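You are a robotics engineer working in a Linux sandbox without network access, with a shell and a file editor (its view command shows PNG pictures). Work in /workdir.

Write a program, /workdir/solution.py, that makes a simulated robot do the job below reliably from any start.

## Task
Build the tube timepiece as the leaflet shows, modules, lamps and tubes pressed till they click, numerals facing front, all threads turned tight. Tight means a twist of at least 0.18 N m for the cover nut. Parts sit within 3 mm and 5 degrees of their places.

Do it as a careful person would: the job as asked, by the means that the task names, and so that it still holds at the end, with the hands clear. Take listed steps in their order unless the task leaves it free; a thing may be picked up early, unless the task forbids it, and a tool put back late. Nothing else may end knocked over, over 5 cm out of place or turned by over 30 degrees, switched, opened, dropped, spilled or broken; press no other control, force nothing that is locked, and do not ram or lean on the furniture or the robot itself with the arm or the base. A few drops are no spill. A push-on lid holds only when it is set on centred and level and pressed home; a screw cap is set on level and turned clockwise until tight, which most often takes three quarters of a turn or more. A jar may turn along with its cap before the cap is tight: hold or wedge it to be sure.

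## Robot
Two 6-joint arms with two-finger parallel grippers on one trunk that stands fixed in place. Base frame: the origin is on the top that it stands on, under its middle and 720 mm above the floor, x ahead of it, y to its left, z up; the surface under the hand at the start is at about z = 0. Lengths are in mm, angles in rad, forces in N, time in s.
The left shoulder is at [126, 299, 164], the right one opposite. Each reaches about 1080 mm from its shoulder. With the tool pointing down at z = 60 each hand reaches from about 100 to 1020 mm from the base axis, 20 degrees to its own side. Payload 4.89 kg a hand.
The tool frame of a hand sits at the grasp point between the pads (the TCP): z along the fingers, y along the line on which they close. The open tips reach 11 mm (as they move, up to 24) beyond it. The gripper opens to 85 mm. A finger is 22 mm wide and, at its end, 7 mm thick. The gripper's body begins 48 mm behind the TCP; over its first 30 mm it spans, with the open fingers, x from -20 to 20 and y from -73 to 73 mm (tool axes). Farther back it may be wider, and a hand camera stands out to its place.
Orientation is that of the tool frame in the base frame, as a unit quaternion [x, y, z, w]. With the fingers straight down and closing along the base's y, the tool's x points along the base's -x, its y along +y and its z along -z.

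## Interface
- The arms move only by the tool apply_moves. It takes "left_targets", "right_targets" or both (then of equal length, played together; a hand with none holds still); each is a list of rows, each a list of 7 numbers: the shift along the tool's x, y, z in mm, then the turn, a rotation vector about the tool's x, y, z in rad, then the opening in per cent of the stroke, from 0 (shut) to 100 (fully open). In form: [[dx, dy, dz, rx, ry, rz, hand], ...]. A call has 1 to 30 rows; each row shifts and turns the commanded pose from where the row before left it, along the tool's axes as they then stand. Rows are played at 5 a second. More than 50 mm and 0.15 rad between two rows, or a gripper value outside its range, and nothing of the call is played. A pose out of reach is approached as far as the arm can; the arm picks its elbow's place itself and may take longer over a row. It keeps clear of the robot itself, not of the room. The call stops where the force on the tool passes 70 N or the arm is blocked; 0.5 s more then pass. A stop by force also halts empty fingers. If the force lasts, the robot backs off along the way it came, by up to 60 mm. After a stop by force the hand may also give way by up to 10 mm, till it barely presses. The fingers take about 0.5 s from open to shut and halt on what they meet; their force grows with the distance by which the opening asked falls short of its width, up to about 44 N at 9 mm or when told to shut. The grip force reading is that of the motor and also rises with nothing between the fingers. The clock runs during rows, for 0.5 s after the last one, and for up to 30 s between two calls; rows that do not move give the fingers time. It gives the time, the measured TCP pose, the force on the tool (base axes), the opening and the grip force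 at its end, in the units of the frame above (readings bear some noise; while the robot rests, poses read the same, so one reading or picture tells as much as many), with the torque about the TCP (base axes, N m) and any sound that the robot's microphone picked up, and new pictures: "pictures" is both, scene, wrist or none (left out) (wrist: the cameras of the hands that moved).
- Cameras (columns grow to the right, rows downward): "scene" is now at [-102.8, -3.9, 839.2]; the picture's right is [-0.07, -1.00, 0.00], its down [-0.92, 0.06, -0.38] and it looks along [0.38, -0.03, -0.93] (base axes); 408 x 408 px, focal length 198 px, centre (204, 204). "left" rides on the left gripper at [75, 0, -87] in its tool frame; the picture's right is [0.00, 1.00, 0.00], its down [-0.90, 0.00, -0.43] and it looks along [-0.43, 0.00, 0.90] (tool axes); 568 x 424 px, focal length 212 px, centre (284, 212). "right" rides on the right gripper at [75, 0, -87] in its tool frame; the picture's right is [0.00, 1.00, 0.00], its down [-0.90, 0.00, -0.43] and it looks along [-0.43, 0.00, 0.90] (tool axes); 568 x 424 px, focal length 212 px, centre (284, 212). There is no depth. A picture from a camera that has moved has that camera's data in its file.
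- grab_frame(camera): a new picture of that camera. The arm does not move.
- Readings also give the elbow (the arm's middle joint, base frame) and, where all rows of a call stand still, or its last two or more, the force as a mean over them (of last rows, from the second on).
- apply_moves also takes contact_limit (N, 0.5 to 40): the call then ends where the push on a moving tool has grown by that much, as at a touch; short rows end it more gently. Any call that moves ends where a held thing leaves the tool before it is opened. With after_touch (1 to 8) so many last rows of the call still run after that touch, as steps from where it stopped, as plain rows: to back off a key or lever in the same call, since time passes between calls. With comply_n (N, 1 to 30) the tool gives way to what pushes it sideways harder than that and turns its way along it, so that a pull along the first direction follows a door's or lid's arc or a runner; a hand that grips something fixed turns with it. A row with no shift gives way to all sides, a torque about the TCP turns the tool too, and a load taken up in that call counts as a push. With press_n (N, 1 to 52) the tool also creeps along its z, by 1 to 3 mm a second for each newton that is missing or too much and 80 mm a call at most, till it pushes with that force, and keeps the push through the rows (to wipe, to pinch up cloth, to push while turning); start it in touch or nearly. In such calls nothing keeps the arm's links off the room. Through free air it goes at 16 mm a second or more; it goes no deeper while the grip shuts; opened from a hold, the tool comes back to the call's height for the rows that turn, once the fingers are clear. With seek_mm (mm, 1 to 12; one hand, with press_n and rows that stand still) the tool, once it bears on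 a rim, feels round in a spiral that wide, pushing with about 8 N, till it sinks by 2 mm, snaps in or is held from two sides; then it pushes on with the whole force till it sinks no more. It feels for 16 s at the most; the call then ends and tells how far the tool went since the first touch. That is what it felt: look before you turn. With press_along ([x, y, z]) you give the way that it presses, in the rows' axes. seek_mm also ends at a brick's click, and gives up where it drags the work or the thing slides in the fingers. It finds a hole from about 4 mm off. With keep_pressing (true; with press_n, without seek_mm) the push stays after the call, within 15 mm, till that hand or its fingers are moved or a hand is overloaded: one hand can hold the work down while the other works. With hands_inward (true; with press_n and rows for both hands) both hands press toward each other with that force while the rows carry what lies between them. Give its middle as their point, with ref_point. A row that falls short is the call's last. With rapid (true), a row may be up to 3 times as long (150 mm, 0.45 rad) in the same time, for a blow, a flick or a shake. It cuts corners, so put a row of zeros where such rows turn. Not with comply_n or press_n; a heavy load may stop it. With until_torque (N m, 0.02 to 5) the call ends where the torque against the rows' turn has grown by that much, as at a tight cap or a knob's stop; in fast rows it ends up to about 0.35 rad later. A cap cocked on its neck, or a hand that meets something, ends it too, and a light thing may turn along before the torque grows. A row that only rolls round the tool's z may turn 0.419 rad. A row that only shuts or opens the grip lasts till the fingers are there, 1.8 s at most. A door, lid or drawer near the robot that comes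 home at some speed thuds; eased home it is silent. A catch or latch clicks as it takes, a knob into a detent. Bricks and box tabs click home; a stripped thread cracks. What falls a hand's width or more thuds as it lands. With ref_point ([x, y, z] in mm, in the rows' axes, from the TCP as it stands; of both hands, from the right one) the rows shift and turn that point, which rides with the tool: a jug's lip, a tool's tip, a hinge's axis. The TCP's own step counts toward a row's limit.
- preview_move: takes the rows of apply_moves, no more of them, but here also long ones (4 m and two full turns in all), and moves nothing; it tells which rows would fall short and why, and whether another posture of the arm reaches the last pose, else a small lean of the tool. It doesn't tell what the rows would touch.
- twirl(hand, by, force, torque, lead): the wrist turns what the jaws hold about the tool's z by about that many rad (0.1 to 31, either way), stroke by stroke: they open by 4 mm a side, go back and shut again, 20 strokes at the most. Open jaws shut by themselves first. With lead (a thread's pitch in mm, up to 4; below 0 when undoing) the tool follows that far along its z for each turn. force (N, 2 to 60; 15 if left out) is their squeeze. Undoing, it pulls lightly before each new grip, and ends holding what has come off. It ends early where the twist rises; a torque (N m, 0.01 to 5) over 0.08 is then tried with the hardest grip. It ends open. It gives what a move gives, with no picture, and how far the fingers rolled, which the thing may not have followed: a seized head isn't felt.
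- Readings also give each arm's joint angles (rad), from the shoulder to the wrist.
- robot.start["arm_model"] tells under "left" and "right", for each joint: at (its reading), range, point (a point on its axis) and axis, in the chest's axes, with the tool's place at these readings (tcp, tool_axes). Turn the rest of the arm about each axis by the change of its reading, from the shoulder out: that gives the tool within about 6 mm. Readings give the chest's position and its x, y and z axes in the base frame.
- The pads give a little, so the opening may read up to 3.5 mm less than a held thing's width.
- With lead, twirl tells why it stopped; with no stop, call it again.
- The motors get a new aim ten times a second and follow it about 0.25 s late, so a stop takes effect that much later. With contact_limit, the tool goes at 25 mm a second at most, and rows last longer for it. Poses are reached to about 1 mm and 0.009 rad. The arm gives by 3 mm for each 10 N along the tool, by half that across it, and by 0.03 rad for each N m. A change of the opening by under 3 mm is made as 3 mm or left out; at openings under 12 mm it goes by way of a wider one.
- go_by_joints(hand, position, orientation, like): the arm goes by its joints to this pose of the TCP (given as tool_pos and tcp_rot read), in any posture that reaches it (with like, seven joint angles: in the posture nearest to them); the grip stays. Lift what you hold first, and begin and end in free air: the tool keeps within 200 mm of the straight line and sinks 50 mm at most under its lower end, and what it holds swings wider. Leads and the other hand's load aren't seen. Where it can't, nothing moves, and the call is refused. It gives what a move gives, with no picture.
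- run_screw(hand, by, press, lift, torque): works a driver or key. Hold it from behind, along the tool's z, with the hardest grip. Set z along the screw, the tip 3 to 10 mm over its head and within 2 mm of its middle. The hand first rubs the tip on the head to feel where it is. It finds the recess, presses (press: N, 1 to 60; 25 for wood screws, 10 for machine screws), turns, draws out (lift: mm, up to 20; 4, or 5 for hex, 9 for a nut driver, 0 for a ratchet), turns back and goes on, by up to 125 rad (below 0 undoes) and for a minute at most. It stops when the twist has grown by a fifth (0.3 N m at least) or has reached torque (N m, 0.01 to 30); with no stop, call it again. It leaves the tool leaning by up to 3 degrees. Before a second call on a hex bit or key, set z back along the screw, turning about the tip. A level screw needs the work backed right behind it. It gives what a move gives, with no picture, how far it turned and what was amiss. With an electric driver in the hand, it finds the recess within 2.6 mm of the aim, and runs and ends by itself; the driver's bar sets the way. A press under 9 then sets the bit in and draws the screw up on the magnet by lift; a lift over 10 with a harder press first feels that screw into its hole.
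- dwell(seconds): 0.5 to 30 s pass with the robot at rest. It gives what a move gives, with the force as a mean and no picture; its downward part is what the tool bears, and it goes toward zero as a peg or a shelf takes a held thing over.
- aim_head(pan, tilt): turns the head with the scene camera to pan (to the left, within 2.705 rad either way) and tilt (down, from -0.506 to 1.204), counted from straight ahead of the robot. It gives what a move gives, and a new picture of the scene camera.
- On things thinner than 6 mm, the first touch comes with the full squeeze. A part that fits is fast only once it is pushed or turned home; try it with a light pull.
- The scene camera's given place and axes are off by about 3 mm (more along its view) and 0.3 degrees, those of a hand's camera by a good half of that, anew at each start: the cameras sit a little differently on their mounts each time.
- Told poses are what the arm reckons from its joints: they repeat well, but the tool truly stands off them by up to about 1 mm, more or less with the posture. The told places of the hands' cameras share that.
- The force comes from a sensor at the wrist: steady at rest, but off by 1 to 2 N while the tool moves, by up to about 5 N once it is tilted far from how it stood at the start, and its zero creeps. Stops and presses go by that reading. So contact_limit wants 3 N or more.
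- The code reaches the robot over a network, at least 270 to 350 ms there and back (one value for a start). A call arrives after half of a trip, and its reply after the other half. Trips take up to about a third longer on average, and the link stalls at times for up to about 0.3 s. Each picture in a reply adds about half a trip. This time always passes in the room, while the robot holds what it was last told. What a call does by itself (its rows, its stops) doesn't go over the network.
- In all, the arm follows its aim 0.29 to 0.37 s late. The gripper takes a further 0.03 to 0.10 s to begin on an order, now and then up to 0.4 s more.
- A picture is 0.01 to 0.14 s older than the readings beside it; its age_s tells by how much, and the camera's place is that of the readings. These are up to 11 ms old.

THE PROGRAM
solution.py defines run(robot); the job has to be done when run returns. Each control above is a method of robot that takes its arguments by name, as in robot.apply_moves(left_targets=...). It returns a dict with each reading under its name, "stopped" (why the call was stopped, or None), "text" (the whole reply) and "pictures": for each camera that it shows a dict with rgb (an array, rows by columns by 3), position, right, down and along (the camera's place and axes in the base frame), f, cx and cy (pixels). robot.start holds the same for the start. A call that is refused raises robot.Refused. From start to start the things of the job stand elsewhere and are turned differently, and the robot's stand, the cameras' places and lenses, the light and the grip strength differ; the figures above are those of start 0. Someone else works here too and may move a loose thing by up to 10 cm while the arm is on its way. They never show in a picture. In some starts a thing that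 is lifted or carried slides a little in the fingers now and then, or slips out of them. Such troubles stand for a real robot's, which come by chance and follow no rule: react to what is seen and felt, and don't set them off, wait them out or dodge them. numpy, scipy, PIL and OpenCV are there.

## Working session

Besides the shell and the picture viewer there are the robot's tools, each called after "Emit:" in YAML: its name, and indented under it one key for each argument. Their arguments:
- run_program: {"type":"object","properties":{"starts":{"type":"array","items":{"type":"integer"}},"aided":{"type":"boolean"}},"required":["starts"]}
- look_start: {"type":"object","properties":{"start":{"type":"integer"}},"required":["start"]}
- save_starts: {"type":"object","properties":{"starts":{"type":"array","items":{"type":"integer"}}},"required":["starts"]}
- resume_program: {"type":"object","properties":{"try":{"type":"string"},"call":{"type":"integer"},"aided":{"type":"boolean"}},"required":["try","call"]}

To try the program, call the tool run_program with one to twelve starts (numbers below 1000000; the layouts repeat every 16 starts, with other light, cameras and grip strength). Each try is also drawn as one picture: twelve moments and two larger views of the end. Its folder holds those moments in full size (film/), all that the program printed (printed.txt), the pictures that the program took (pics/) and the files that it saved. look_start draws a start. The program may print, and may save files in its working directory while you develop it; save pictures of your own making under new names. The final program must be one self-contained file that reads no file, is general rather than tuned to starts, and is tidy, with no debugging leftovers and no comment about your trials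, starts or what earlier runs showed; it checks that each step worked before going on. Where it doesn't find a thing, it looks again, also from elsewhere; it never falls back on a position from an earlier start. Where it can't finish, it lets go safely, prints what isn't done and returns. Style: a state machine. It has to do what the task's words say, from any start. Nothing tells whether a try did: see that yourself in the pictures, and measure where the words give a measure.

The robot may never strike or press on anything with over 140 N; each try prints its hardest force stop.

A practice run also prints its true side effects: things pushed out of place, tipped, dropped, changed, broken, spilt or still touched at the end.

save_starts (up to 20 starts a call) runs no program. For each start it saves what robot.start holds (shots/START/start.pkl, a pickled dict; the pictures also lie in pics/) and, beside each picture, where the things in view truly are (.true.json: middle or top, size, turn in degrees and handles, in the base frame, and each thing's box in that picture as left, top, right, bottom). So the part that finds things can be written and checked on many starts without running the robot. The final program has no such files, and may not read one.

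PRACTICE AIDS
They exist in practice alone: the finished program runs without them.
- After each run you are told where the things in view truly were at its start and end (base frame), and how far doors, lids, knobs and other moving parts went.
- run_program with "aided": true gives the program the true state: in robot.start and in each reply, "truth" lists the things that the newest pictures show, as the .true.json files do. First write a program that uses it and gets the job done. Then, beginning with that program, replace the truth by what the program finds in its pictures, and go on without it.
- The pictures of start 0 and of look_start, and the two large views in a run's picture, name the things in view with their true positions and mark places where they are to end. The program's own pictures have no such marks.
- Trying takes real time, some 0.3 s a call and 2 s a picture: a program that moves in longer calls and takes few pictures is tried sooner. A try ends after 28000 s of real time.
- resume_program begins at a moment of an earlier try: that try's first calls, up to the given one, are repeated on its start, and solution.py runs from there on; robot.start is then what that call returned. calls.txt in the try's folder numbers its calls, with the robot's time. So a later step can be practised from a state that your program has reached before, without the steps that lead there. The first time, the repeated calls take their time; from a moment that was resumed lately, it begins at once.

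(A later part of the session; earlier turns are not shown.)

```bash
cd /workdir && cat src/c_space.py src/d_body.py
```

```text
def tip_reach(opening):
    """How far the fingertips stand beyond the tool's origin at this opening."""
    return np.sqrt(57.5 ** 2 - (opening / 2 - 5.5) ** 2) - 33


def lattice(*axes):
    return np.stack(np.meshgrid(*axes, indexing='ij'), axis=-1).reshape(-1, len(axes)).astype(float)


FINGER = np.vstack([lattice((-11, -4, 4, 11), (0, 7.5), (0, -7, -14)),
                    lattice((-11, -4, 4, 11), (0, 7, 14), (-20, -29, -38)),
                    lattice((-19, -10, 0, 10, 19), (0, 10, 20, 31), (-46, -58))])


def finger_points(opening):
    finger = FINGER + (0, opening / 2, tip_reach(opening))
    return np.vstack([finger, finger * (1, -1, 1)])


# ---------------------------------------------------------------- the bench and what stands on it

@dataclass
class Solid:
    """A box or, with a radius, a cylinder. Bores are round holes through it: place along x and radius."""
    frame: np.ndarray
    half: tuple
    radius: float = 0.0
    colour: str = 'any'
    bores: tuple = ()
    edged: bool = True

    def moved(self, frame):
        return replace(self, frame=frame @ self.frame)

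    def points(self):
        spans = [np.linspace(-h, h, max(2, int(h / 6) + 2)) for h in self.half]
        points = lattice(*spans)
        if self.radius:
            points[:, :2] *= self.radius / np.maximum(np.hypot(*points[:, :2].T), self.radius)[:, None]
        return carry(self.frame, points)

    def corners(self):
        return carry(self.frame, (DRUM if self.radius else CUBE) * self.half)


CUBE = lattice((1, -1), (1, -1), (1, -1))
DRUM = np.array([(np.cos(angle), np.sin(angle), z) for z in (1, -1) for angle in np.arange(16) * np.pi / 8])


def block(x, y, length, width, bottom, top, colour='any', **more):
    return Solid(pose((x, y, (bottom + top) / 2)), (length / 2, width / 2, (top - bottom) / 2), 0, colour, **more)


def cylinder(x, y, radius, bottom, top, colour='any', **more):
    return Solid(pose((x, y, (bottom + top) / 2)), (radius, radius, (top - bottom) / 2), radius, colour, **more)


class Clutter:
    """Distances from points to a set of solids."""

    def __init__(self, solids, hollow=False):
        solids = list(solids) or [block(0, 0, 1, 1, -100, -99)]
        frames = np.array([inverse(solid.frame) for solid in solids])
        self.axes, self.offsets = frames[:, :3, :3].transpose(0, 2, 1), frames[:, None, :3, 3]
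        self.radii = np.array([solid.radius for solid in solids])[:, None]
        self.half = np.array([solid.half for solid in solids])[:, None]
        self.bores = [(index, *bore) for index, solid in enumerate(solids) for bore in solid.bores] if hollow else []

    def distances(self, points):
        local = points @ self.axes + self.offsets
        beyond = np.abs(local) - self.half
        x, y = beyond[..., 0] + self.radii, beyond[..., 1] + self.radii
        side = np.hypot(np.maximum(x, 0), np.maximum(y, 0)) + np.minimum(np.maximum(x, y), 0) - self.radii
        for index, place, radius in self.bores:
            side[index] = np.maximum(side[index], radius - np.hypot(local[index, :, 0] - place, local[index, :, 1]))
        z = beyond[..., 2]
        return (np.hypot(np.maximum(side, 0), np.maximum(z, 0)) + np.minimum(np.maximum(side, z), 0)).min(0)


MAT_DEPTH, MAT_LENGTH = 218, 900


@dataclass
class Bench:
    """The bench, told by the far and left edges of the kit's mat. Leaflets stand behind the mat."""
    far: float
    left: float

    def clearance(self, points, radii):
        x, y, z = (points + np.outer(radii, (1, 1, -1))).T
        lean = 5 + 0.5 * np.maximum(points[:, 2] - radii / 4, 0)
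        beside_leaflet = np.abs(points[:, 1] - self.left + 520) > 170 - radii
        behind = np.maximum(self.far + np.where(beside_leaflet, np.minimum(lean, 40), lean) - x, z - 275)
        over_neighbour = np.minimum(np.minimum(z - 230, self.far - 50 - x), self.left + 230 - y)
        return min(behind.min(), np.maximum(self.left + 135 - y, over_neighbour).min())

    def holds(self, points, margin=0):
        """Which points lie over the part of the bench that belongs to this kit."""
        x, y = points[..., 0], points[..., 1]
        return ((x > -40 - margin) & (x < self.far + 15 + margin)
                & (y > self.left - MAT_LENGTH - 130 - margin) & (y < self.left + 120 + margin))

    def on_mat(self, points):
        return ((np.abs(points[..., 0] - self.far + MAT_DEPTH / 2) < MAT_DEPTH / 2)
                & (np.abs(points[..., 1] - self.left + MAT_LENGTH / 2) < MAT_LENGTH / 2))


class Planner:
    """Tells whether a pose is free for one arm and finds ways between poses."""
    LOW_LINKS = LINK_OF >= list(LINKS).index('wrist1')
    BULK = LOW_LINKS & (LINK_OF != list(LINKS).index('pads'))

    def __init__(self, hand, other_joints, bench, solids):
        self.hand, self.bench, self.clutter = hand, bench, Clutter(solids)
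        self.others = forward(HANDS[hand == 'right'], other_joints)[1]

    def room(self, tool, opening, load=None):
        """The arm's room from the robot itself, and the hand's room from everything else."""
        q = joints_for(self.hand, tool)
        if q is None:
            return -99.0, -99.0
        spheres = forward(self.hand, q)[1]
        own = self_clearance(spheres, self.others)
        if own < -20:
            return own, -99.0
        points = carry(tool, finger_points(opening) if load is None else np.vstack([finger_points(opening), load]))
        radii = np.concatenate([RADII[self.BULK] + 8, np.zeros(len(points))])
        near = np.vstack([spheres[self.BULK], points])
        things = (np.minimum(self.clutter.distances(near), near[:, 2]) - radii).min()
        walls = min(self.bench.clearance(spheres, RADII), self.bench.clearance(points, np.zeros(len(points))))
        return own, min(things, walls)

    def sees(self, tool, target):
        """Whether the line from the hand's camera to the target is clear of the robot and of tall things."""
        ray = np.linspace(target, carry(tool, CAMERA), 30)[1:]
        spheres = forward(self.hand, joints_for(self.hand, tool))[1]
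        behind = LINK_OF < list(LINKS).index('wrist1')
        robot = np.vstack([np.column_stack([spheres, RADII])[behind], np.column_stack([self.others, RADII]), MAST])
        return (gaps(ray, robot[:, :3]) - robot[:, 3]).min() > 14 and self.clutter.distances(ray[3:]).min() > 4

    def sweep(self, start, goal):
        """Poses along the straight way through joint space; near the bench at evenly changing height."""
        first, last = joints_for(self.hand, start), joints_for(self.hand, goal)
        count = max(2, int(distance(start, goal) / 46), int(angle_between(start, goal) / 8))
        while True:
            path = [forward(self.hand, q)[0] for q in np.linspace(first, last, count)]
            if max(start[2, 3], goal[2, 3]) < 400:
                for tool, height in zip(path, np.linspace(start[2, 3], goal[2, 3], count)):
                    tool[2, 3] = height
            if all(distance(a, b) < 46 and angle_between(a, b) < 8 for a, b in zip(path, path[1:])):
                return path
            count += 1 + count // 8

    def route(self, start, goal, opening, load=None):
        """A free path of poses from start to goal, as low and as direct as may be, or None."""
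        ends = [(end, self.room(end, opening, load)) for end in (start, goal)]

        def free(tool):
            wanted = np.min([np.add(room, -1 + max(distance(tool, end) - 25, 0) / 3) for end, room in ends], axis=0)
            return np.all(np.array(self.room(tool, opening, load)) >= np.clip(wanted, (-15, -20), (12, 14)))

        def leg(a, b):
            if not (free(a) and free(b)):
                return None
            path = self.sweep(a, b)
            halves = [straight(p, q, 23)[0] for p, q in zip(path, path[1:])]
            if not all(free(tool) for tool in path[::4] + path + halves):
                return None
            jumps = np.diff([joints_for(self.hand, tool) for tool in path], axis=0)
            return [*path[1:], b] if np.abs(jumps).max() < 0.45 else None

        def raised(tool, height):
            return shifted(tool, max(height - tool[2, 3], 0) * Z)

        for height in (0, 110, 135, 160, 200):
            stops = [start, raised(start, height), raised(goal, height), goal]
            legs = [leg(a, b) for a, b in zip(stops, stops[1:]) if not np.allclose(a, b)]
            if all(legs):
                return sum(legs, [])
        return self.explore(start, goal, leg, [raised(end, 170) for end in (start, goal)])

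    def explore(self, start, goal, leg, stops):
        """Grows ways from both ends through ever more distant stops until two of them meet."""
        first, last = joints_for(self.hand, start), joints_for(self.hand, goal)
        if first is None or last is None:
            return None
        chance, sides = np.random.default_rng(0), ([[start]], [[goal]])
        for spread in np.linspace(0.2, 1.2, 250):
            q = first + chance.random() * (last - first) + spread * chance.normal(size=6) * (1, .6, .7, .5, .3, .5)
            stop = stops.pop() if stops else forward(self.hand, np.clip(q, JOINT_LOW + 0.1, JOINT_HIGH - 0.1))[0]
            ways = []
            for side in sides:
                near = sorted(side, key=lambda way: 10 * len(way) + distance(way[-1], stop))[:4]
                ways.append(next((way + path for way in near if (path := leg(way[-1], stop))), None))
                if ways[-1]:
                    side.append(ways[-1])
            if all(ways):
                return ways[0][1:] + ways[1][-2::-1]
        return None


# ---------------------------------------------------------------- moving the robot

class Trouble(Exception):
    """A step did not go as it should; the state machine decides how to go on."""


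def told_pose(reply, hand):
    return pose(reply[hand + '_tool_pos'], Rotation.from_quat(reply[hand + '_tcp_rot']).as_matrix())


def on_grid(tool):
    """The nearest pose that the arm can take: it moves in steps of 1 mm and half a degree."""
    result = pose(np.round(tool[:3, 3]), tool[:3, :3])
    if lean_of(tool @ DOWN) < 0.3:
        result[:3, :3] = (turn(Z, np.round(2 * yaw_of(tool @ DOWN)) / 2) @ DOWN)[:3, :3]
    return result


class Arm:
    """One arm. It keeps track of the pose that it was last told to take."""
    GIVE = 0.35

    def __init__(self, robot, hand):
        self.robot, self.hand, self.reply = robot, hand, robot.start
        self.aim = self.measured
        self.opening = min(self.gap, 85.0)
        self.heard = ''

    @property
    def measured(self):
        return told_pose(self.reply, self.hand)

    @property
    def joints(self):
        return np.delete(self.reply[self.hand + '_joint angles'], 2)

    @property
    def gap(self):
        return self.reply[self.hand + '_finger_gap']

    @property
    def force(self):
        return np.array(self.reply[self.hand + '_ft_force'])

    @property
    def twist(self):
        return self.reply[self.hand + '_torque'][2]

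    def rows(self, path):
        rows = []
        for start, goal in zip([self.aim, *path], path):
            step = inverse(start) @ goal
            spin = Rotation.from_matrix(step[:3, :3]).as_rotvec()
            rows.append([*step[:3, 3].tolist(), *spin.tolist(), float(min(self.opening / 0.85, 100))])
        return {self.hand + '_targets': rows}

    def play(self, path, **options):
        """Plays the poses as rows. Returns why the arm stopped short, or None."""
        for first in range(0, len(path), 30):
            batch = path[first:first + 30]
            self.reply = self.robot.apply_moves(**self.rows(batch), **options)
            self.heard += ' '.join(re.findall(r'heard: (.*)', self.reply['text']))
            stop = self.reply['stopped']
            if stop and 'measured one' in stop:
                self.aim = self.measured
            elif stop:
                self.aim = self.nearest([self.aim, *batch])
            else:
                self.aim = batch[-1]
            if stop:
                return stop
        return None

    def nearest(self, path):
        fine = [tool for a, b in zip(path, path[1:]) for tool in [a, *straight(a, b, 0.25, 0.25)]]
        measured = self.measured
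        return min(fine, key=lambda tool: distance(tool, measured) + angle_between(tool, measured))

    def follow(self, path):
        """Goes along a path through free air and makes sure that it got there."""
        stop = self.play(path)
        for _ in range(2):
            if not stop and (distance(self.aim, self.measured) > 3 or angle_between(self.aim, self.measured) > 2):
                stop = self.rest()
        if stop or distance(self.aim, self.measured) > 3 or angle_between(self.aim, self.measured) > 2:
            self.aim = self.measured
            raise Trouble(f'the {self.hand} arm stopped short: {stop or "it was held back"}')

    def line(self, goal, step=40.0):
        self.follow(straight(self.aim, goal, step))

    def rest(self, rows=1, **options):
        return self.play([self.aim] * rows, **options)

    def grip(self, opening):
        self.opening = opening
        self.rest()
        return self.gap

    def feel(self, goal, force=4.0, step=1.5):
        """Moves straight toward the goal until it touches. Returns whether it touched."""
        return bool(self.play(straight(self.aim, goal, step), contact_limit=force))

    def press(self, force, rows=5, **options):
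        """Pushes straight down and keeps the push."""
        along = (-self.aim[2, :3]).tolist()
        self.rest(rows, press_n=force, press_along=along, **options)
        drift = self.measured[:3, 3] - self.GIVE * max(self.force[2], 0) * Z - self.aim[:3, 3]
        self.aim = shifted(self.aim, drift if 'seek_mm' in options else drift * Z)

    def settle(self, tool):
        """Takes a nearby pose as an absolute aim, which ends any doubt about the pose last told."""
        q = joints_for(self.hand, tool)
        try:
            self.reply = self.robot.go_by_joints(
                hand=self.hand, position=tool[:3, 3].tolist(), like=np.insert(q, 2, 0).tolist(),
                orientation=Rotation.from_matrix(tool[:3, :3]).as_quat().tolist())
            self.aim = self.measured if self.reply['stopped'] else tool
        except self.robot.Refused:
            self.line(tool)

    def accepts(self, path):
        """Whether the robot itself finds every pose of this path in reach."""
        try:
            return 'every row is in reach' in self.robot.preview_move(**self.rows(path))['text']
        except self.robot.Refused:
            return False
```

```bash
cd /workdir && cat src/e_see.py src/f_kit.py
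```

```text
# ---------------------------------------------------------------- measuring with pictures

@dataclass
class Paint:
    """A colour as bands of hue, saturation and brightness, and the way it differs from its surroundings."""
    hue: tuple = (-999, 999)
    saturation: tuple = (-1, 9)
    brightness: tuple = (-9, 9)
    tint: tuple = (0, 0, 0)


LIGHTER, DARKER = (0.3, 0.5, 0.2), (-0.3, -0.5, -0.2)
PAINTS = {
    'any': Paint(),
    'white': Paint(saturation=(-1, 0.11), brightness=(-0.55, 9), tint=LIGHTER),
    'grey': Paint(saturation=(-1, 0.115), brightness=(-1.25, -0.2)),
    'metal': Paint(saturation=(-1, 0.13), brightness=(-1.4, 9)),
    'dark': Paint(saturation=(-1, 0.3), brightness=(-9, -1.15)),
    'black': Paint(brightness=(-9, -1.0), tint=DARKER),
    'red': Paint((-16, 25), (0.3, 9), tint=(0.7, -0.7, -0.5)),
    'purple': Paint((48, 88), (0.28, 9), tint=(0.3, -1.1, 0.6)),
    'blue': Paint((104, 142), (0.38, 9), tint=(-0.9, -0.2, 0.8)),
    'green': Paint((-172, -135), (0.35, 9), tint=(-0.9, 0.9, -0.2)),
    'orange': Paint((-50, -18), (0.26, 9), (-1.1, 9), (0.9, -0.2, -0.8)),
    'brass': Paint((-92, -54), (0.24, 9), tint=(0.7, 0.3, -1.1)),
    'wood': Paint((-70, 15), (0.08, 0.6)),
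    'cream': Paint((-100, -55), (0.1, 0.25), (-0.6, 9), (1.0, 0.5, -1.2))}
MAT_TONE, BENCH_TONE = np.array([-0.12, 0.12, -0.3]), np.array([-0.01, -0.01, 0.13])


def tones(image):
    """Red against green, blue against green, and brightness, all as logarithms."""
    red, green, blue = np.moveaxis(np.log(image + 6), -1, 0)
    return np.stack([red - green, blue - green, (red + green + blue) / 3], axis=-1)


def within(values, band, softness):
    return np.clip(np.minimum(values - band[0], band[1] - values) / softness + 0.5, 0, 1)


def camera_pose(picture):
    left, _, right = np.linalg.svd(np.column_stack([picture['right'], picture['down'], picture['along']]))
    return pose(picture['position'], left @ right)


def outline(points, tangents, outward, colour):
    """Edge samples, one to a row: place, direction, the way out, and how the inside differs in colour."""
    return np.hstack(np.broadcast_arrays(points, tangents, outward, np.array(PAINTS[colour].tint, float)))


def moved_edges(edges, frame):
    return np.hstack([carry(frame, edges[:, :3]), edges[:, 3:6] @ frame[:3, :3].T,
                      edges[:, 6:9] @ frame[:3, :3].T, edges[:, 9:]])


def segment(start, end, outward, colour):
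    start, end = np.array(start, float), np.array(end, float)
    length = np.linalg.norm(end - start)
    count = int(length / (1.2 + length / 120))
    shares = (np.arange(count)[:, None] + 1) / (count + 1)
    return outline(start + shares * (end - start), (end - start) / length, outward, colour)


def circle(x, y, z, radius, colour, middle=0.0, span=180.0):
    count = int(np.radians(2 * span) * radius / 1.2)
    angles = np.radians(middle + span * (2 * np.arange(count) + 1 - count) / max(count, 1))
    out = np.column_stack([np.cos(angles), np.sin(angles), 0 * angles])
    return outline((x, y, z) + radius * out, np.cross(Z, out), out, colour)


def silhouette(solid, eye):
    """The edges along which a solid stands out against what is behind it."""
    eye, half, edges = carry(inverse(solid.frame), eye), np.array(solid.half), [np.zeros((0, 12))]
    if solid.radius:
        bearing = np.degrees(np.arctan2(eye[1], eye[0]))
        span = np.degrees(np.arccos(min(solid.radius / (np.hypot(*eye[:2]) + 1e-9), 1)))
        for z in (half[2], -half[2]):
            arc = (bearing + 180, 180 - span) if eye[2] * np.sign(z) > half[2] else (bearing, span)
            edges.append(circle(0, 0, z, solid.radius, solid.colour, *arc))
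        for angle in np.radians([bearing + span, bearing - span] if span else []):
            out = np.array([np.cos(angle), np.sin(angle), 0])
            edges.append(segment(solid.radius * out - half * Z, solid.radius * out + half * Z, out, solid.colour))
    else:
        for (a, b, along), (i, j) in itertools.product([(X, Y, Z), (Y, Z, X), (Z, X, Y)], lattice((1, -1), (1, -1))):
            if (eye @ a * i > half @ a) != (eye @ b * j > half @ b):
                middle, out = half * (i * a + j * b), i * a + j * b
                edges.append(segment(middle - half * along, middle + half * along, out, solid.colour))
    return moved_edges(np.vstack(edges), solid.frame)


def fill(image, pixels, value):
    hull = cv2.convexHull(np.round(16 * np.clip(pixels, -3e4, 3e4)).astype(np.int32))
    cv2.fillConvexPoly(image, hull, value, shift=4)


def hand_solids(gap):
    """The gripper in the tool's frame, a little too large, for telling what it hides."""
    tip, solids = tip_reach(gap), [block(0, 0, 42, 110, -110, -58)]
    for side in (1, -1):
        for length, width, bottom, top in ((23, 8, tip - 14, tip + 0.5), (23, 15, tip - 39, tip - 10),
                                           (32, 30, -70, tip - 40)):
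            solids.append(block(0, side * (gap + width - 0.6) / 2, length, width, bottom, top))
    return solids


def rod(start, end, radius):
    axis = (end - start) / np.linalg.norm(end - start)
    frame = pose((start + end) / 2, Rotation.align_vectors([axis], [Z])[0].as_matrix())
    return Solid(frame, (radius, radius, np.linalg.norm(end - start) / 2 + radius), radius)


def robot_solids(joints, looking=None):
    """The mast and both arms, but for the hand whose camera is looking."""
    solids = [cylinder(0, 0, 48, 0, 60), block(-30, 0, 160, 60, 60, 100), rod(MAST[3, :3], MAST[-6, :3], 32)]
    for hand in HANDS:
        spheres = forward(hand, joints[hand])[1]
        solids.append(cylinder(*spheres[0, :2], 77, 0, 50))
        for link in range(1, list(LINKS).index('gripper') if hand == looking else len(LINKS)):
            solids.append(rod(*spheres[LINK_OF == link][[0, -1]], RADII[LINK_OF == link][0] + 6))
    return solids


class View:
    """A picture with the pose of its camera and the parts of the robot that stand in its way."""

    def __init__(self, picture, frame, blockers=(), zoom=1.0):
        self.image = cv2.GaussianBlur(picture['rgb'].astype(np.float32), (0, 0), 0.55)
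        self.focal, self.centre = zoom * picture['f'], np.array([picture['cx'], picture['cy']]) - 0.5
        self.frame, self.blockers = frame, list(blockers)
        self.clear = ~self.covered(self.blockers)
        self.tones, self.paints = tones(cv2.GaussianBlur(self.image, (0, 0), 0.5)), {}

    @property
    def eye(self):
        return self.frame[:3, 3]

    def pixels(self, in_camera):
        return self.centre + self.focal * in_camera[..., :2] / np.maximum(in_camera[..., 2:], 1e-3)

    def project(self, points):
        return self.pixels(carry(inverse(self.frame), points))

    def ground(self, pixels, height):
        """Where the rays through these pixels meet a level plane."""
        flat = (np.asarray(pixels, float) - self.centre) / self.focal
        rays = np.concatenate([flat, np.ones_like(flat[..., :1])], axis=-1) @ self.frame[:3, :3].T
        return self.eye + rays * (height - self.eye[2]) / np.minimum(rays[..., 2:], -1e-3)

    def inside(self, pixels, margin=3):
        size = np.array(self.image.shape[1::-1]) - 1
        return np.all((pixels > margin) & (pixels < size - margin), axis=-1)

    def scale(self, point):
        """Pixels to the millimetre at this point."""
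        return self.focal / max(carry(inverse(self.frame), point)[2], 20)

    def sample(self, pixels):
        where = np.moveaxis(pixels[..., ::-1], -1, 0)
        return np.stack([ndimage.map_coordinates(self.image[..., channel], where, order=1, mode='nearest')
                         for channel in range(3)], axis=-1)

    def look_up(self, layer, points):
        """The values of a layer over the picture at these points, and zero outside of the picture."""
        where = np.moveaxis(self.project(points)[..., ::-1], -1, 0)
        return ndimage.map_coordinates(layer.astype(np.float32), where, order=1)

    def covered(self, solids, margin=0):
        """The pixels that these solids cover."""
        mask = np.zeros(self.image.shape[:2], np.uint8)
        for solid in solids:
            points = carry(inverse(self.frame), solid.corners())
            if points[:, 2].min() < 5:
                points = carry(inverse(self.frame), solid.points())
            if np.any(points[:, 2] > 5):
                fill(mask, self.pixels(points[points[:, 2] > 5]), 1)
        return cv2.dilate(mask, np.ones((2 * margin + 1,) * 2, np.uint8)) > 0

    def balance(self, bench, solids):
        """Takes out the cast and brightness of the picture by the bare mat and bench in it."""
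        pixels = np.argwhere((self.clear & ~self.covered(solids, 2))[::5, ::5])[:, ::-1] * 5
        points = self.ground(pixels, 0)
        off = self.tones[pixels[:, 1], pixels[:, 0]] - np.where(bench.on_mat(points)[:, None], MAT_TONE, BENCH_TONE)
        bare = bench.holds(points, -25)
        self.tones = self.tones - np.median(off[bare] if bare.sum() > 30 else off, axis=0).astype(np.float32)

    def paint(self, colour):
        """How well each pixel agrees with a colour, from 0 to 1."""
        if colour not in self.paints:
            paint, (red, blue, brightness) = PAINTS[colour], np.moveaxis(self.tones, -1, 0)
            saturation = np.hypot(red, blue)
            self.paints[colour] = np.minimum.reduce([
                within(np.degrees(np.arctan2(blue, red)), paint.hue, 10), within(brightness, paint.brightness, 0.25),
                within(saturation, paint.saturation, 0.01 + 0.25 * saturation), self.clear]).astype(np.float32)
        return self.paints[colour]

    def shows(self, points, solids=(), margin=0.6):
        """Which points are in the picture with nothing in the way."""
        seen = self.inside(self.project(points))
        clutter, rays = Clutter([*self.blockers, *solids], hollow=True), self.eye - points
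        lengths = np.linalg.norm(rays, axis=1)
        travelled = np.full(len(points), 2.5)
        for _ in range(45):
            open_ = np.flatnonzero(seen & (travelled < lengths - 25))
            if not len(open_):
                break
            room = clutter.distances(points[open_] + rays[open_] * (travelled / lengths)[open_, None])
            seen[open_] = room > np.minimum(margin, 0.1 * travelled[open_] - 0.3)
            travelled[open_] += np.maximum(room, 1.2)
        return seen

    def across(self, edges, relative):
        """The edges' pixels and their outward normals in the picture."""
        points = carry(relative, edges[:, :3])
        pixels = self.pixels(points)
        along = self.pixels(points + 0.1 * edges[:, 3:6] @ relative[:3, :3].T) - pixels
        out = self.pixels(points + 0.1 * edges[:, 6:9] @ relative[:3, :3].T) - pixels
        normals = along[:, ::-1] * (1, -1) / (np.linalg.norm(along, axis=1, keepdims=True) + 1e-9)
        return pixels, normals * np.where((normals * out).sum(1, keepdims=True) < 0, -1, 1)

    def contrast(self, pixels, normals, tints):
        """How strongly the picture steps across each row of edge samples, in the way that its tint asks."""
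        inner, outer = self.sample(pixels - 0.6 * normals), self.sample(pixels + 0.6 * normals)
        step = (inner - outer) / ((inner + outer).mean((-1, -2), keepdims=True) / 2 + 25)
        return np.where(np.any(tints != 0, axis=-1), (step * tints).sum(-1), np.sqrt((step ** 2).mean(-1)))

    def match(self, edges, relative, reach):
        """Looks across each edge sample for the step in the picture: its pixel, normal and weight."""
        pixels, normals = self.across(edges, relative)
        offsets = np.arange(-reach - 0.25, reach + 0.3, 0.25)
        response = self.contrast(pixels[:, None] + offsets[:, None] * normals[:, None], normals[:, None],
                                 edges[:, None, 9:])
        middle, before, after = response[:, 1:-1], response[:, :-2], response[:, 2:]
        peaks = np.where((middle >= before) & (middle > after), middle, 0)
        best = np.argmax(np.minimum(peaks, 0.25 + 0.1 * peaks) * np.exp(-0.5 * (offsets[1:-1] / reach) ** 2), axis=1)
        rows = np.arange(len(edges))
        low, top, high = before[rows, best], middle[rows, best], after[rows, best]
        shift = offsets[best + 1] + np.clip(0.125 * (low - high) / np.minimum(low - 2 * top + high, -1e-6), -0.2, 0.2)
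        return pixels + shift[:, None] * normals, normals, np.clip((peaks[rows, best] - 0.025) / 0.08, 0, 1)


def nudge(params):
    """A small motion from three shifts in mm and three turns in degrees."""
    return pose(params[:3], Rotation.from_rotvec(np.radians(params[3:6])).as_matrix())


def register(sights, spreads, reaches=(3.0, 2.0, 1.25)):
    """Fits parameters so that edges fall on the steps in the pictures.

    A sight is a view, its edges and a function from the parameters to the edges' frame as the camera
    has it. Spreads say how far each parameter may be expected to stray from zero. Returns the
    parameters, the share of edges that were found in place and how far each parameter is in doubt.
    """
    spreads = np.array(spreads, float)
    params, free = np.zeros(len(spreads)), np.flatnonzero(spreads)
    prior = np.diag(spreads[free] ** -2.0)
    for reach in reaches:
        matches = [view.match(edges, relative(params), reach) for view, edges, relative in sights]
        strengths = np.concatenate([strength for _, _, strength in matches])

        def misses(trial):
            return np.concatenate([((view.pixels(carry(relative(trial), edges[:, :3])) - found) * normals).sum(1)
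                                   for (view, edges, relative), (found, normals, _) in zip(sights, matches)])

        for tolerance in (reach / 2, reach / 3, reach / 4):
            miss = misses(params)
            slopes = np.column_stack([(misses(params + 0.01 * np.eye(len(params))[i]) - miss) / 0.01 for i in free])
            weights = strengths / (1 + (miss / tolerance) ** 2) / 0.6 ** 2
            normal = slopes.T @ (slopes * weights[:, None]) + prior
            params[free] -= np.linalg.solve(normal, slopes.T @ (weights * miss) + prior @ params[free])
    doubt = np.zeros(len(spreads))
    doubt[free] = np.sqrt(np.diag(np.linalg.inv(normal)))
    return params, float(np.mean((np.abs(misses(params)) < 0.7) & (strengths > 0.25))), doubt


# ---------------------------------------------------------------- the kit

@dataclass
class Pinch:
    """Where the fingers may take a part: a point, the way they close, the width, and how low they may reach."""
    point: tuple
    azimuth: float
    width: float
    floor: float
    cost: float = 0.0


@dataclass(eq=False)
class Kind:
    """The shape of a thing. Its origin is at the middle of its foot, its front is toward -y.

    It is found by its key colour. Period is the turn after which it looks the same, 0 if it is round.
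    Tips are the turns about x at which it can lie, and entry is how far above its seat it meets the socket.
    """
    name: str
    key: str
    solids: list
    holes: tuple = ()
    period: int = 360
    tips: tuple = (0,)
    pinches: tuple = ()
    entry: float = 0.0
    glass: tuple = ()

    def edges(self, eye):
        return np.vstack([silhouette(solid, eye) for solid in self.solids if solid.edged]
                         + [hole for hole in self.holes if eye[2] > hole[0, 2]])

    def at(self, frame):
        return [solid.moved(frame) for solid in self.solids]

    @cached_property
    def corners(self):
        return np.vstack([solid.corners() for solid in (*self.solids, *self.glass)])

    @cached_property
    def points(self):
        return np.vstack([solid.points() for solid in (*self.solids, *self.glass)])

    @cached_property
    def middle(self):
        return (self.corners.min(0) + self.corners.max(0)) / 2

    @cached_property
    def radius(self):
        return np.linalg.norm(self.corners - self.middle, axis=1).max()

    def lying(self, tip):
        """Its pose when it lies so on level ground, with its middle over the origin."""
        frame = turn(X, tip) @ pose(-self.middle)
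        return shifted(frame, -carry(frame, self.corners)[:, 2].min() * Z)


def module(name, colour, length, plug, components, pinches):
    solids = [block(0, 0, plug, 6, 0, 7, 'black'), block(0, 0, length, 24, 7, 8.6, colour),
              block(2.8 - length / 2, -9.2, 5.6, 5.6, 8.6, 8.65, 'white', edged=False), *components]
    corner = segment((-length / 2, -4, 8.6), (8 - length / 2, -12, 8.6), X + Y, 'white')
    return Kind(name, colour, solids, (corner,), tips=(0, 38, -38, 125, -125, 180), pinches=pinches, entry=7)


def all_round(height, width, floor):
    return tuple(Pinch((0, 0, height), azimuth, width, floor) for azimuth in range(0, 180, 15))


BOARD, ROW, BACK, HOLDER_TOP, SUNK = 27.6, -19.0, 24.0, 14.0, 7.0
TUBE_PLACES, LAMP_PLACES, STUD_PLACES = (-88, -62, -13, 13, 62, 88), (-37.5, 37.5), (-120, 120)
MODULE_PLACES = ((-75, 'red', 54.5, 39.4), (0, 'blue', 48.6, 31.4), (70, 'purple', 40.5, 23.4))
COVER_BORES = (*[(x, 11) for x in TUBE_PLACES], *[(x, 6.8) for x in LAMP_PLACES], *[(x, 3.6) for x in STUD_PLACES])

PLINTH = Kind('plinth', 'green', [
    block(0, 0, 272, 90, 0, 26, 'wood', edged=False), block(0, 0, 262, 80, 26, BOARD, 'green'),
    *[block(x, BACK, pad, 28.5, BOARD, BOARD + 0.1, colour) for x, colour, pad, _ in MODULE_PLACES],
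    *[block(x, BACK, socket, 11.4, BOARD, 35.6, 'dark') for x, _, _, socket in MODULE_PLACES],
    *[cylinder(x, ROW, 11, BOARD, 36.6, 'white') for x in TUBE_PLACES],
    *[cylinder(x, ROW, 7, BOARD, 36.2, 'white') for x in LAMP_PLACES],
    *[cylinder(x, ROW, 3, BOARD, 51.6, edged=False) for x in STUD_PLACES]],
    (*[circle(x, ROW, 36.6, 3.9, 'black', 90, 140) for x in TUBE_PLACES],
     *[circle(x, ROW, 36.2, 2.5, 'black') for x in LAMP_PLACES]))
SUPPLY = module('supply module', 'red', 50, 33,
                [block(12, 0, 16, 16, 8.6, 17, 'metal'), cylinder(-8, 2, 5, 8.6, 18.6, 'metal')],
                (Pinch((12, 0, 13), 90, 16, 9.6), Pinch((3.5, 1, 13), 0, 33, 9.6, 15)))
CONTROLLER = module('controller module', 'blue', 44, 25,
                    [block(8, 0, 18, 16, 8.6, 16.5, 'metal'), block(-10, 2, 8, 8, 8.6, 9.6, 'dark')],
                    (Pinch((8, 0, 13), 90, 16, 9.6), Pinch((8, 0, 13.5), 0, 18, 10.4, 10)))
TIMEKEEPER = module('timekeeper module', 'purple', 36, 17, [cylinder(5, 0, 9.6, 8.6, 16.7, 'metal')],
                    tuple(Pinch((5, 0, 13), azimuth, 19.4, 9.6, cost)
                          for azimuth, cost in ((90, 0), (0, 5), (45, 10), (135, 10))))
SPACER = Kind('spacer', 'brass', [cylinder(0, 0, 6.6, 0, 11.4, 'brass')],
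              period=0, tips=(0, 90), pinches=all_round(7, 13.4, 2), entry=23)
COVER = Kind('cover', 'dark', [block(0, 0, 262, 38, 0, 4, 'dark', bores=COVER_BORES)],
             tuple(circle(x, 0, z, radius, 'any') for x, radius in COVER_BORES for z in (0, 4)), period=180,
             pinches=tuple(Pinch((x, 0, z), 90, 38, z - 3.5, abs(x) + 9 * (z - 2))
                           for x in (0, 25, -25) for z in (2, 4.3)), entry=12)
NUT = Kind('nut', 'cream', [cylinder(0, 0, 7, 0, 4.5, 'brass'), cylinder(0, 0, 12.6, 4.5, 14.6, 'cream')],
           (circle(0, 0, 14.6, 3.1, 'black'),), period=0, tips=(0, 90, 180), pinches=all_round(9.5, 25.8, 2.5),
           entry=8.6)
LAMP = Kind('lamp', 'orange', [cylinder(0, 0, 2, 0, 7, edged=False), cylinder(0, 0, 6, 7, 28.8, 'white'),
                               cylinder(0, 0, 2.9, 28.8, 42, 'orange')],
            period=0, tips=(90,), pinches=all_round(23, 12.1, 16), entry=7)
TUBE = Kind('tube', 'black', [
    cylinder(0, 0, 3.5, 0, 7, edged=False), cylinder(0, 0, 9.3, 7, 15, 'black'),
    cylinder(0, 0, 6.5, 15, 47.6, 'black', edged=False), cylinder(0, 0, 7.25, 47.6, 48, 'white')],
    period=0, tips=(90,), pinches=all_round(46, 18, 36.5), entry=7.2, glass=(cylinder(0, 0, 9.1, 15, 64),))
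TUBE_HOLDER = Kind('tube holder', 'grey', [block(0, 0, 190, 88, 0, HOLDER_TOP, 'grey')])
MODULE_HOLDER = Kind('module holder', 'grey', [block(0, 0, 215, 36, 0, HOLDER_TOP, 'grey')], period=180)
COVER_REST = Kind('cover rest', 'brass', [block(0, 0, 184, 14, 0, 6, 'brass'),
                                          *[block(x, 0, 14, 50, 0, 12, 'brass') for x in (-85, 85)]], period=180)
SLOTS = {TUBE: lattice((-75, -25, 25), (-26, 26), [SUNK]), LAMP: lattice([75], (-26, 26), [SUNK])}
MODULES = (SUPPLY, CONTROLLER, TIMEKEEPER)
HOLDERS = {TUBE: TUBE_HOLDER, LAMP: TUBE_HOLDER, **dict.fromkeys(MODULES, MODULE_HOLDER)}
TOPS = {PLINTH: BOARD, COVER: 4, TUBE_HOLDER: HOLDER_TOP, MODULE_HOLDER: HOLDER_TOP}
LEVELS = {COVER: 12}

SEATS = [*[(kind, upright(x, BACK, 28.6)) for kind, (x, *_) in zip(MODULES, MODULE_PLACES)],
         *[(SPACER, upright(x, ROW, BOARD)) for x in STUD_PLACES], (COVER, upright(0, ROW, 39.6)),
         *[(NUT, upright(x, ROW, 43.6)) for x in STUD_PLACES], *[(LAMP, upright(x, ROW, 29.4)) for x in LAMP_PLACES],
         *[(TUBE, upright(x, ROW, 29.7)) for x in TUBE_PLACES]]


@dataclass(eq=False)
class Thing:
    kind: Kind
    frame: np.ndarray
    merit: float = 0.0

    @property
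    def middle(self):
        return carry(self.frame, self.kind.middle)


def solids_of(things, glass=False):
    return [solid.moved(thing.frame) for thing in things for solid in (*thing.kind.solids, *thing.kind.glass * glass)]
```

```bash
cd /workdir && cat src/g_find.py src/h_grasp.py
```

```text
# ---------------------------------------------------------------- finding things in pictures

def find_mat(views):
    """The bench, from where the blue mat lies in pictures of the scene camera, or None."""
    step = 4
    xs, ys = np.arange(60, 620, step), np.arange(-1300, 1300, step)
    points, evidence = lattice(xs, ys, [0]), 0
    for view in views:
        seen = view.look_up(view.clear, points) > 0.99
        blueness = view.look_up(view.tones[..., 1] - view.tones[..., 0], points)
        bare = np.median(blueness[seen & (points[:, 0] < 200) & (np.abs(points[:, 1]) < 500)])
        evidence = evidence + seen * (2 * within(blueness - bare, (0.12, 0.42), 0.06) - 1)
    evidence = np.clip(evidence, -1, 1).reshape(len(xs), len(ys)).astype(np.float32)
    mat = np.ones((MAT_DEPTH // step, MAT_LENGTH // step), np.float32)
    _, best, _, (column, row) = cv2.minMaxLoc(cv2.matchTemplate(evidence, mat, cv2.TM_CCORR))
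    return Bench(float(xs[row] + MAT_DEPTH), float(ys[column] + MAT_LENGTH)) if best > 0.1 * mat.size else None


def visible_edges(view, kind, frame, others=()):
    edges = kind.edges(carry(inverse(frame), view.eye))
    return edges[view.shows(carry(frame, edges[:, :3]), [*kind.at(frame), *others])]


def fit(views, kind, frame, spreads, others=(), reaches=(3.0, 2.0, 1.25), pivot=None):
    """Refines a thing's pose from its edges, and tells what share of them was found in place.

    Spreads are along and about the pivot's axes; the pivot is upright in the thing's middle unless given.
    """
    pivot = pose(carry(frame, kind.middle)) if pivot is None else pivot
    local = inverse(pivot) @ frame
    sights = [(view, visible_edges(view, kind, frame, others),
               lambda params, base=inverse(view.frame) @ pivot: base @ nudge(params) @ local) for view in views]
    if sum(len(edges) for _, edges, _ in sights) < 12:
        return frame, 0.0
    params, share, _ = register([sight for sight in sights if len(sight[1])], spreads, reaches)
    return pivot @ nudge(params) @ local, share


class Search:
    """Looks for things by their colours in one view, leaving aside what the known things explain."""

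    def __init__(self, view, bench, known):
        self.view, self.bench, self.known = view, bench, known
        solids, self.explained = solids_of(known), np.zeros(view.clear.shape, np.float32)
        for colour in {solid.colour for solid in solids} - {'any', 'metal'}:
            near = view.covered([solid for solid in solids if solid.colour == colour], 3)
            self.explained = np.maximum(self.explained, near * (view.paint(colour) > 0.1))
        self.layers = {}

    def layer(self, colour, corner, size):
        """A window of the evidence for a colour: 1 for it, 0 against it, a half where the picture does not tell."""
        if colour not in self.layers:
            layer = np.where(self.view.clear, self.view.paint(colour) * (1 - self.explained / 2), 0.5)
            self.layers[colour] = layer.astype(np.float32)
        move = np.float32([[1, 0, -corner[0]], [0, 1, -corner[1]]])
        return cv2.warpAffine(self.layers[colour], move, tuple(size), flags=cv2.INTER_NEAREST, borderValue=0.5)

    def sketch(self, kind, frame, margin):
        """The thing drawn into a window of the picture: the window's corner and a mask for each colour."""
        relative, side = inverse(self.view.frame) @ frame, np.sign(carry(inverse(frame), self.view.eye)[2])
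        pixels = np.clip(self.view.pixels(carry(relative, kind.corners)), -60, np.add(self.view.clear.shape[::-1], 60))
        corner = pixels.min(0).astype(int) - margin
        labels = np.zeros((pixels.max(0).astype(int) + margin + 1 - corner)[::-1], np.uint8)
        colours = list(dict.fromkeys(solid.colour for solid in kind.solids))
        for solid in sorted(kind.solids, key=lambda solid: side * solid.frame[2, 3]):
            fill(labels, self.view.pixels(carry(relative, solid.corners())) - corner, 1 + colours.index(solid.colour))
            for x, radius in solid.bores:
                fill(labels, self.view.pixels(carry(relative, DRUM[:16] * (radius, radius, 2) + (x, 0, 2))) - corner, 0)
        return corner, {colour: labels == 1 + index for index, colour in enumerate(colours)}

    def compare(self, kind, frame, reach):
        """Shifts a pose by up to reach mm to where its colours agree best. Returns the agreement and the pose."""
        middle = carry(frame, kind.middle)
        scale = self.view.scale(middle)
        reach, total = int(reach * scale) + 1, 0
        corner, masks = self.sketch(kind, frame, 0)
        for colour in masks.keys() - {'any'}:
            layer = self.layer(colour, corner - reach, np.add(masks[colour].shape[::-1], 2 * reach))
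            gain = 2 * layer - 1 if colour == kind.key else layer - max(layer.mean(), 0.3)
            total = total + cv2.matchTemplate(gain, masks[colour].astype(np.float32), cv2.TM_CCORR)
        _, best, _, shift = cv2.minMaxLoc(total)
        moved = self.view.ground(self.view.project(middle) + shift - reach, middle[2])
        return best / scale ** 2, shifted(frame, moved - middle)

    def overlap(self, kind, frame):
        """How fully the key colour fills its place and keeps to it, from 0 to 1."""
        rim = int(5 * self.view.scale(carry(frame, kind.middle))) + 2
        corner, masks = self.sketch(kind, frame, rim)
        key = masks[kind.key]
        layer = self.layer(kind.key, corner, key.shape[::-1])
        outside = ndimage.distance_transform_edt(~np.any(list(masks.values()), axis=0))
        told = layer != 0.5
        spill = layer[told & (outside > 1.5) & (outside <= rim)].sum()
        return layer[told & key].sum() / (max((told & key).sum(), 0.6 * key.sum()) + spill + 1e-6)

    def spots(self, kind):
        """Pixels in the middle of patches of the key colour that are about as large as they should be."""
        evidence = self.view.paint(kind.key) * (1 - self.explained)
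        labels, count = ndimage.label(cv2.dilate(evidence, np.ones((5, 5), np.uint8)) > 0.5)
        indices = np.arange(1, count + 1)
        for area, (row, column) in zip(ndimage.sum(evidence, labels, indices),
                                       ndimage.center_of_mass(evidence, labels, indices)):
            point = self.view.ground((column, row), 12)
            if self.bench.holds(point) and 10 < area / self.view.scale(point) ** 2 < 6 * kind.radius ** 2:
                yield np.array([column, row])

    def poses(self, kind, pixel):
        """The poses in which a thing could stand or lie with its key colour at this pixel."""
        key = next(solid for solid in kind.solids if solid.colour == kind.key).frame[:3, 3]
        grounds = [(None, 0.0, kind.tips)]
        for thing in self.known:
            if thing.kind in TOPS:
                grounds.append((thing, thing.frame[2, 3] + TOPS[thing.kind], kind.tips))
            if thing.kind is HOLDERS.get(kind):
                grounds.append((thing, SUNK, (0,)))
        for thing, height, tips in grounds:
            for tip in tips:
                lying = shifted(kind.lying(tip), height * Z)
                place = self.view.ground(pixel, carry(lying, key)[2])
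                if thing and np.any(np.abs(carry(inverse(thing.frame), place)[:2]) > thing.kind.corners.max(0)[:2]):
                    continue
                for yaw in range(0, 1 if kind.period == 0 and tip % 180 == 0 else 360, 15):
                    frame = turn(Z, yaw) @ lying
                    yield shifted(frame, place - carry(frame, key))

    def parts(self, kind, near=None, within_mm=np.inf):
        """The parts of a kind that the view shows, each with its overlap for a merit."""
        found = []
        for pixel in self.spots(kind):
            if near is None or np.linalg.norm(self.view.ground(pixel, near[2]) - near) < within_mm:
                _, frame = max((self.compare(kind, frame, kind.radius / 3) for frame in self.poses(kind, pixel)),
                               key=lambda result: result[0])
                found.append(Thing(kind, frame, self.overlap(kind, frame)))
        return found


def find_slab(searches, kind, bench):
    """The likeliest place of a large, flat thing in several views, with its overlap for a merit."""
    step, top = 3, next(solid for solid in kind.solids if solid.colour == kind.key)
    height = top.frame[2, 3] + top.half[2] + LEVELS.get(kind, 0)
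    xs, ys = np.arange(-60, bench.far + 30, step), np.arange(bench.left - MAT_LENGTH - 150, bench.left + 140, step)
    points, sums, counts = lattice(xs, ys, [height]), 0, 0.1
    for search in searches:
        weight = search.view.look_up(search.view.clear, points) * bench.holds(points, 10)
        sums = sums + weight * (search.view.look_up(search.view.paint(kind.key) * (1 - search.explained), points) - 0.3)
        counts = counts + weight
    evidence, best = (sums / counts).reshape(len(xs), len(ys)).astype(np.float32), []
    span = np.arange(-50, 51) * step
    for yaw in range(0, 180, 3):
        beyond = (np.abs(carry(turn(Z, -yaw), lattice(span, span, [0]))) - top.half)[:, :2].max(1)
        kernel = np.select([beyond < 0, beyond < 12], [1, -1]).reshape(len(span), -1).astype(np.float32)
        _, value, _, (column, row) = cv2.minMaxLoc(cv2.filter2D(evidence, -1, kernel, borderType=cv2.BORDER_CONSTANT))
        best.append((value, xs[row], ys[column], yaw))
    _, x, y, yaw = max(best)
    frames = [upright(x, y, LEVELS.get(kind, 0), yaw + flip) for flip in range(0, kind.period, 180)]
    frame = max(frames, key=lambda frame: sum(search.compare(kind, frame, 4)[0] for search in searches))
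    return Thing(kind, frame, max(search.overlap(kind, frame) for search in searches))


# ---------------------------------------------------------------- choosing how to take a part

TILTS = (0, 6, -6, 12, -12, 20, -20, 28, -28, 36, -36, 45, -45, 55, -55, 65, -65)
BITES = lattice(np.arange(2, 12.1, 0.5), np.arange(-8, 8.1))
HOVER, RELEASE, SWEEP, STROKE = 55.0, 9.0, 24, 15


@dataclass
class Grasp:
    """A way to take a part and to set it down: held is the part's pose in the tool's frame."""
    hand: str
    pinch: Pinch
    opening: float
    held: np.ndarray
    seat: np.ndarray
    cost: float


def spun(frame, degrees):
    """A pose turned about the upright through its origin."""
    return pose(frame[:3, 3], (turn(Z, degrees) @ frame)[:3, :3])


def way_out(tool):
    """The direction nearest to upward in which the open fingers slide off a part."""
    way = Z - tool[2, 1] * tool[:3, 1]
    return way / np.linalg.norm(way)


def holds(thing):
    """The ways in which the fingers can close on a thing as it lies: cost, pinch and its pose in the tool's frame."""
    ground = carry(thing.frame, thing.kind.corners)[:, 2].min() if lean_of(thing.frame) > 5 else -99
    for pinch, flip, tilt in itertools.product(thing.kind.pinches, (90, 270), TILTS):
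        local = pose(pinch.point) @ turn(Z, pinch.azimuth + flip) @ DOWN @ turn(Y, tilt)
        tool = thing.frame @ local
        lean = lean_of(tool @ DOWN)
        if abs(tool[2, 1]) > (0.1 if thing.kind.period == 0 else 0.3) or lean > 50:
            continue
        depth, side = BITES.T
        quality = np.minimum(depth, 11 - np.abs(side)) + 0.05 * (depth - np.abs(side))
        for frame, floor in ((local, pinch.floor), (tool, ground + 1.3)):
            dip = 11 * abs(frame[2, 0]) + (pinch.width / 2 + 12) * abs(frame[2, 1])
            quality[frame[2, 3] + depth * frame[2, 2] + side * frame[2, 0] - dip < floor - 0.11] = 0
        best = np.argmax(quality)
        if quality[best] >= 2:
            local = local @ pose((side[best], 0, depth[best] - tip_reach(pinch.width)))
            yield pinch.cost + lean + abs(tilt) + 10 * max(3.5 - quality[best], 0), pinch, inverse(local)


def shortage(planner, tools, opening, wanted):
    """The cost of lacking room at these poses; infinite where one of them is not free."""
    cost = 0
    for tool, least in zip(tools, wanted):
        own, things = planner.room(tool, opening)
        if own < 0 or things < least:
            return np.inf
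        cost = max(cost, 1.5 * max(14 - own, 0) + 5 * max(least + 3 - things, 0) * (least > 1))
    return cost


def picking_cost(planner, tool, pinch):
    """The cost of coming down on a part and the opening to do it with."""
    tools = [shifted(tool, height * way_out(tool)) for height in (0, 5, 14, 30, HOVER)]
    return min((shortage(planner, tools, pinch.width + spare, (0.6, 2, 2.5, 3, 5)) + cost, pinch.width + spare)
               for spare, cost in ((13, 0), (8, 8)))


def stroke(planner, tool, opening, limit=300):
    """How far the tool can turn clockwise from here."""
    return next((angle - STROKE for angle in range(STROKE, limit + 1, STROKE)
                 if min(planner.room(spun(tool, -angle), opening)) < 1.5
                 or joints_for(planner.hand, spun(tool, -angle))[5] * joints_for(planner.hand, tool)[5] < 0
                 and abs(joints_for(planner.hand, spun(tool, -angle))[5]) > 2.7), limit)


def setting_cost(planner, kind, tool, pinch, plinth):
    """The cost of setting a part down with the tool at this pose: on the plinth if one is given."""
    opening = pinch.width + RELEASE
    tools = [shifted(tool, height * Z) for height in (0, 10, 30, HOVER)]
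    if plinth is None:
        return shortage(planner, tools, opening, (0.5, 3, 5, 5))
    if kind is TUBE:
        tools += [spun(tool, SWEEP), spun(tool, -SWEEP)]
    cost = shortage(planner, tools, opening, (0.5, 1.5, 3, 5, 0, 0))
    if kind is NUT and cost < np.inf:
        angle = stroke(planner, tool, opening)
        cost += 6000 / angle if angle >= 90 else np.inf
    return cost + np.linalg.norm((carry(tool, CAMERA) - plinth[:3, 3])[:2]) / 20


def best_grasp(planners, thing, seats, plinth, active, shunned=lambda grasp: False):
    """The cheapest way to bring a thing to one of the seats, or None."""
    best, settings = None, {}
    for cost, pinch, held in sorted(holds(thing), key=lambda hold: hold[0]):
        if best and cost >= best.cost - 12:
            break
        for hand, planner in planners.items():
            pick_cost, opening = picking_cost(planner, thing.frame @ inverse(held), pinch)
            if pick_cost == np.inf:
                continue
            for seat in seats:
                tool = seat @ inverse(held)
                if thing.kind is NUT and plinth is not None and lean_of(tool @ DOWN) > 1:
                    continue
                key = (hand, *(np.round(tool[:3].ravel(), 2) + 0))
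                if key not in settings:
                    settings[key] = setting_cost(planner, thing.kind, tool, pinch, plinth)
                grasp = Grasp(hand, pinch, opening, held, seat, cost + pick_cost + settings[key] + 6 * (hand != active))
                if grasp.cost < (best.cost if best else np.inf) and not shunned(grasp):
                    best = grasp
    return best


def turned_seats(kind, seat, keyed=True):
    """A seat at each of the turns at which a part may sit in it."""
    period = 360 if kind is TUBE and keyed else kind.period or 15
    return [spun(seat, angle) for angle in range(0, 360, period if keyed else 30)]
```

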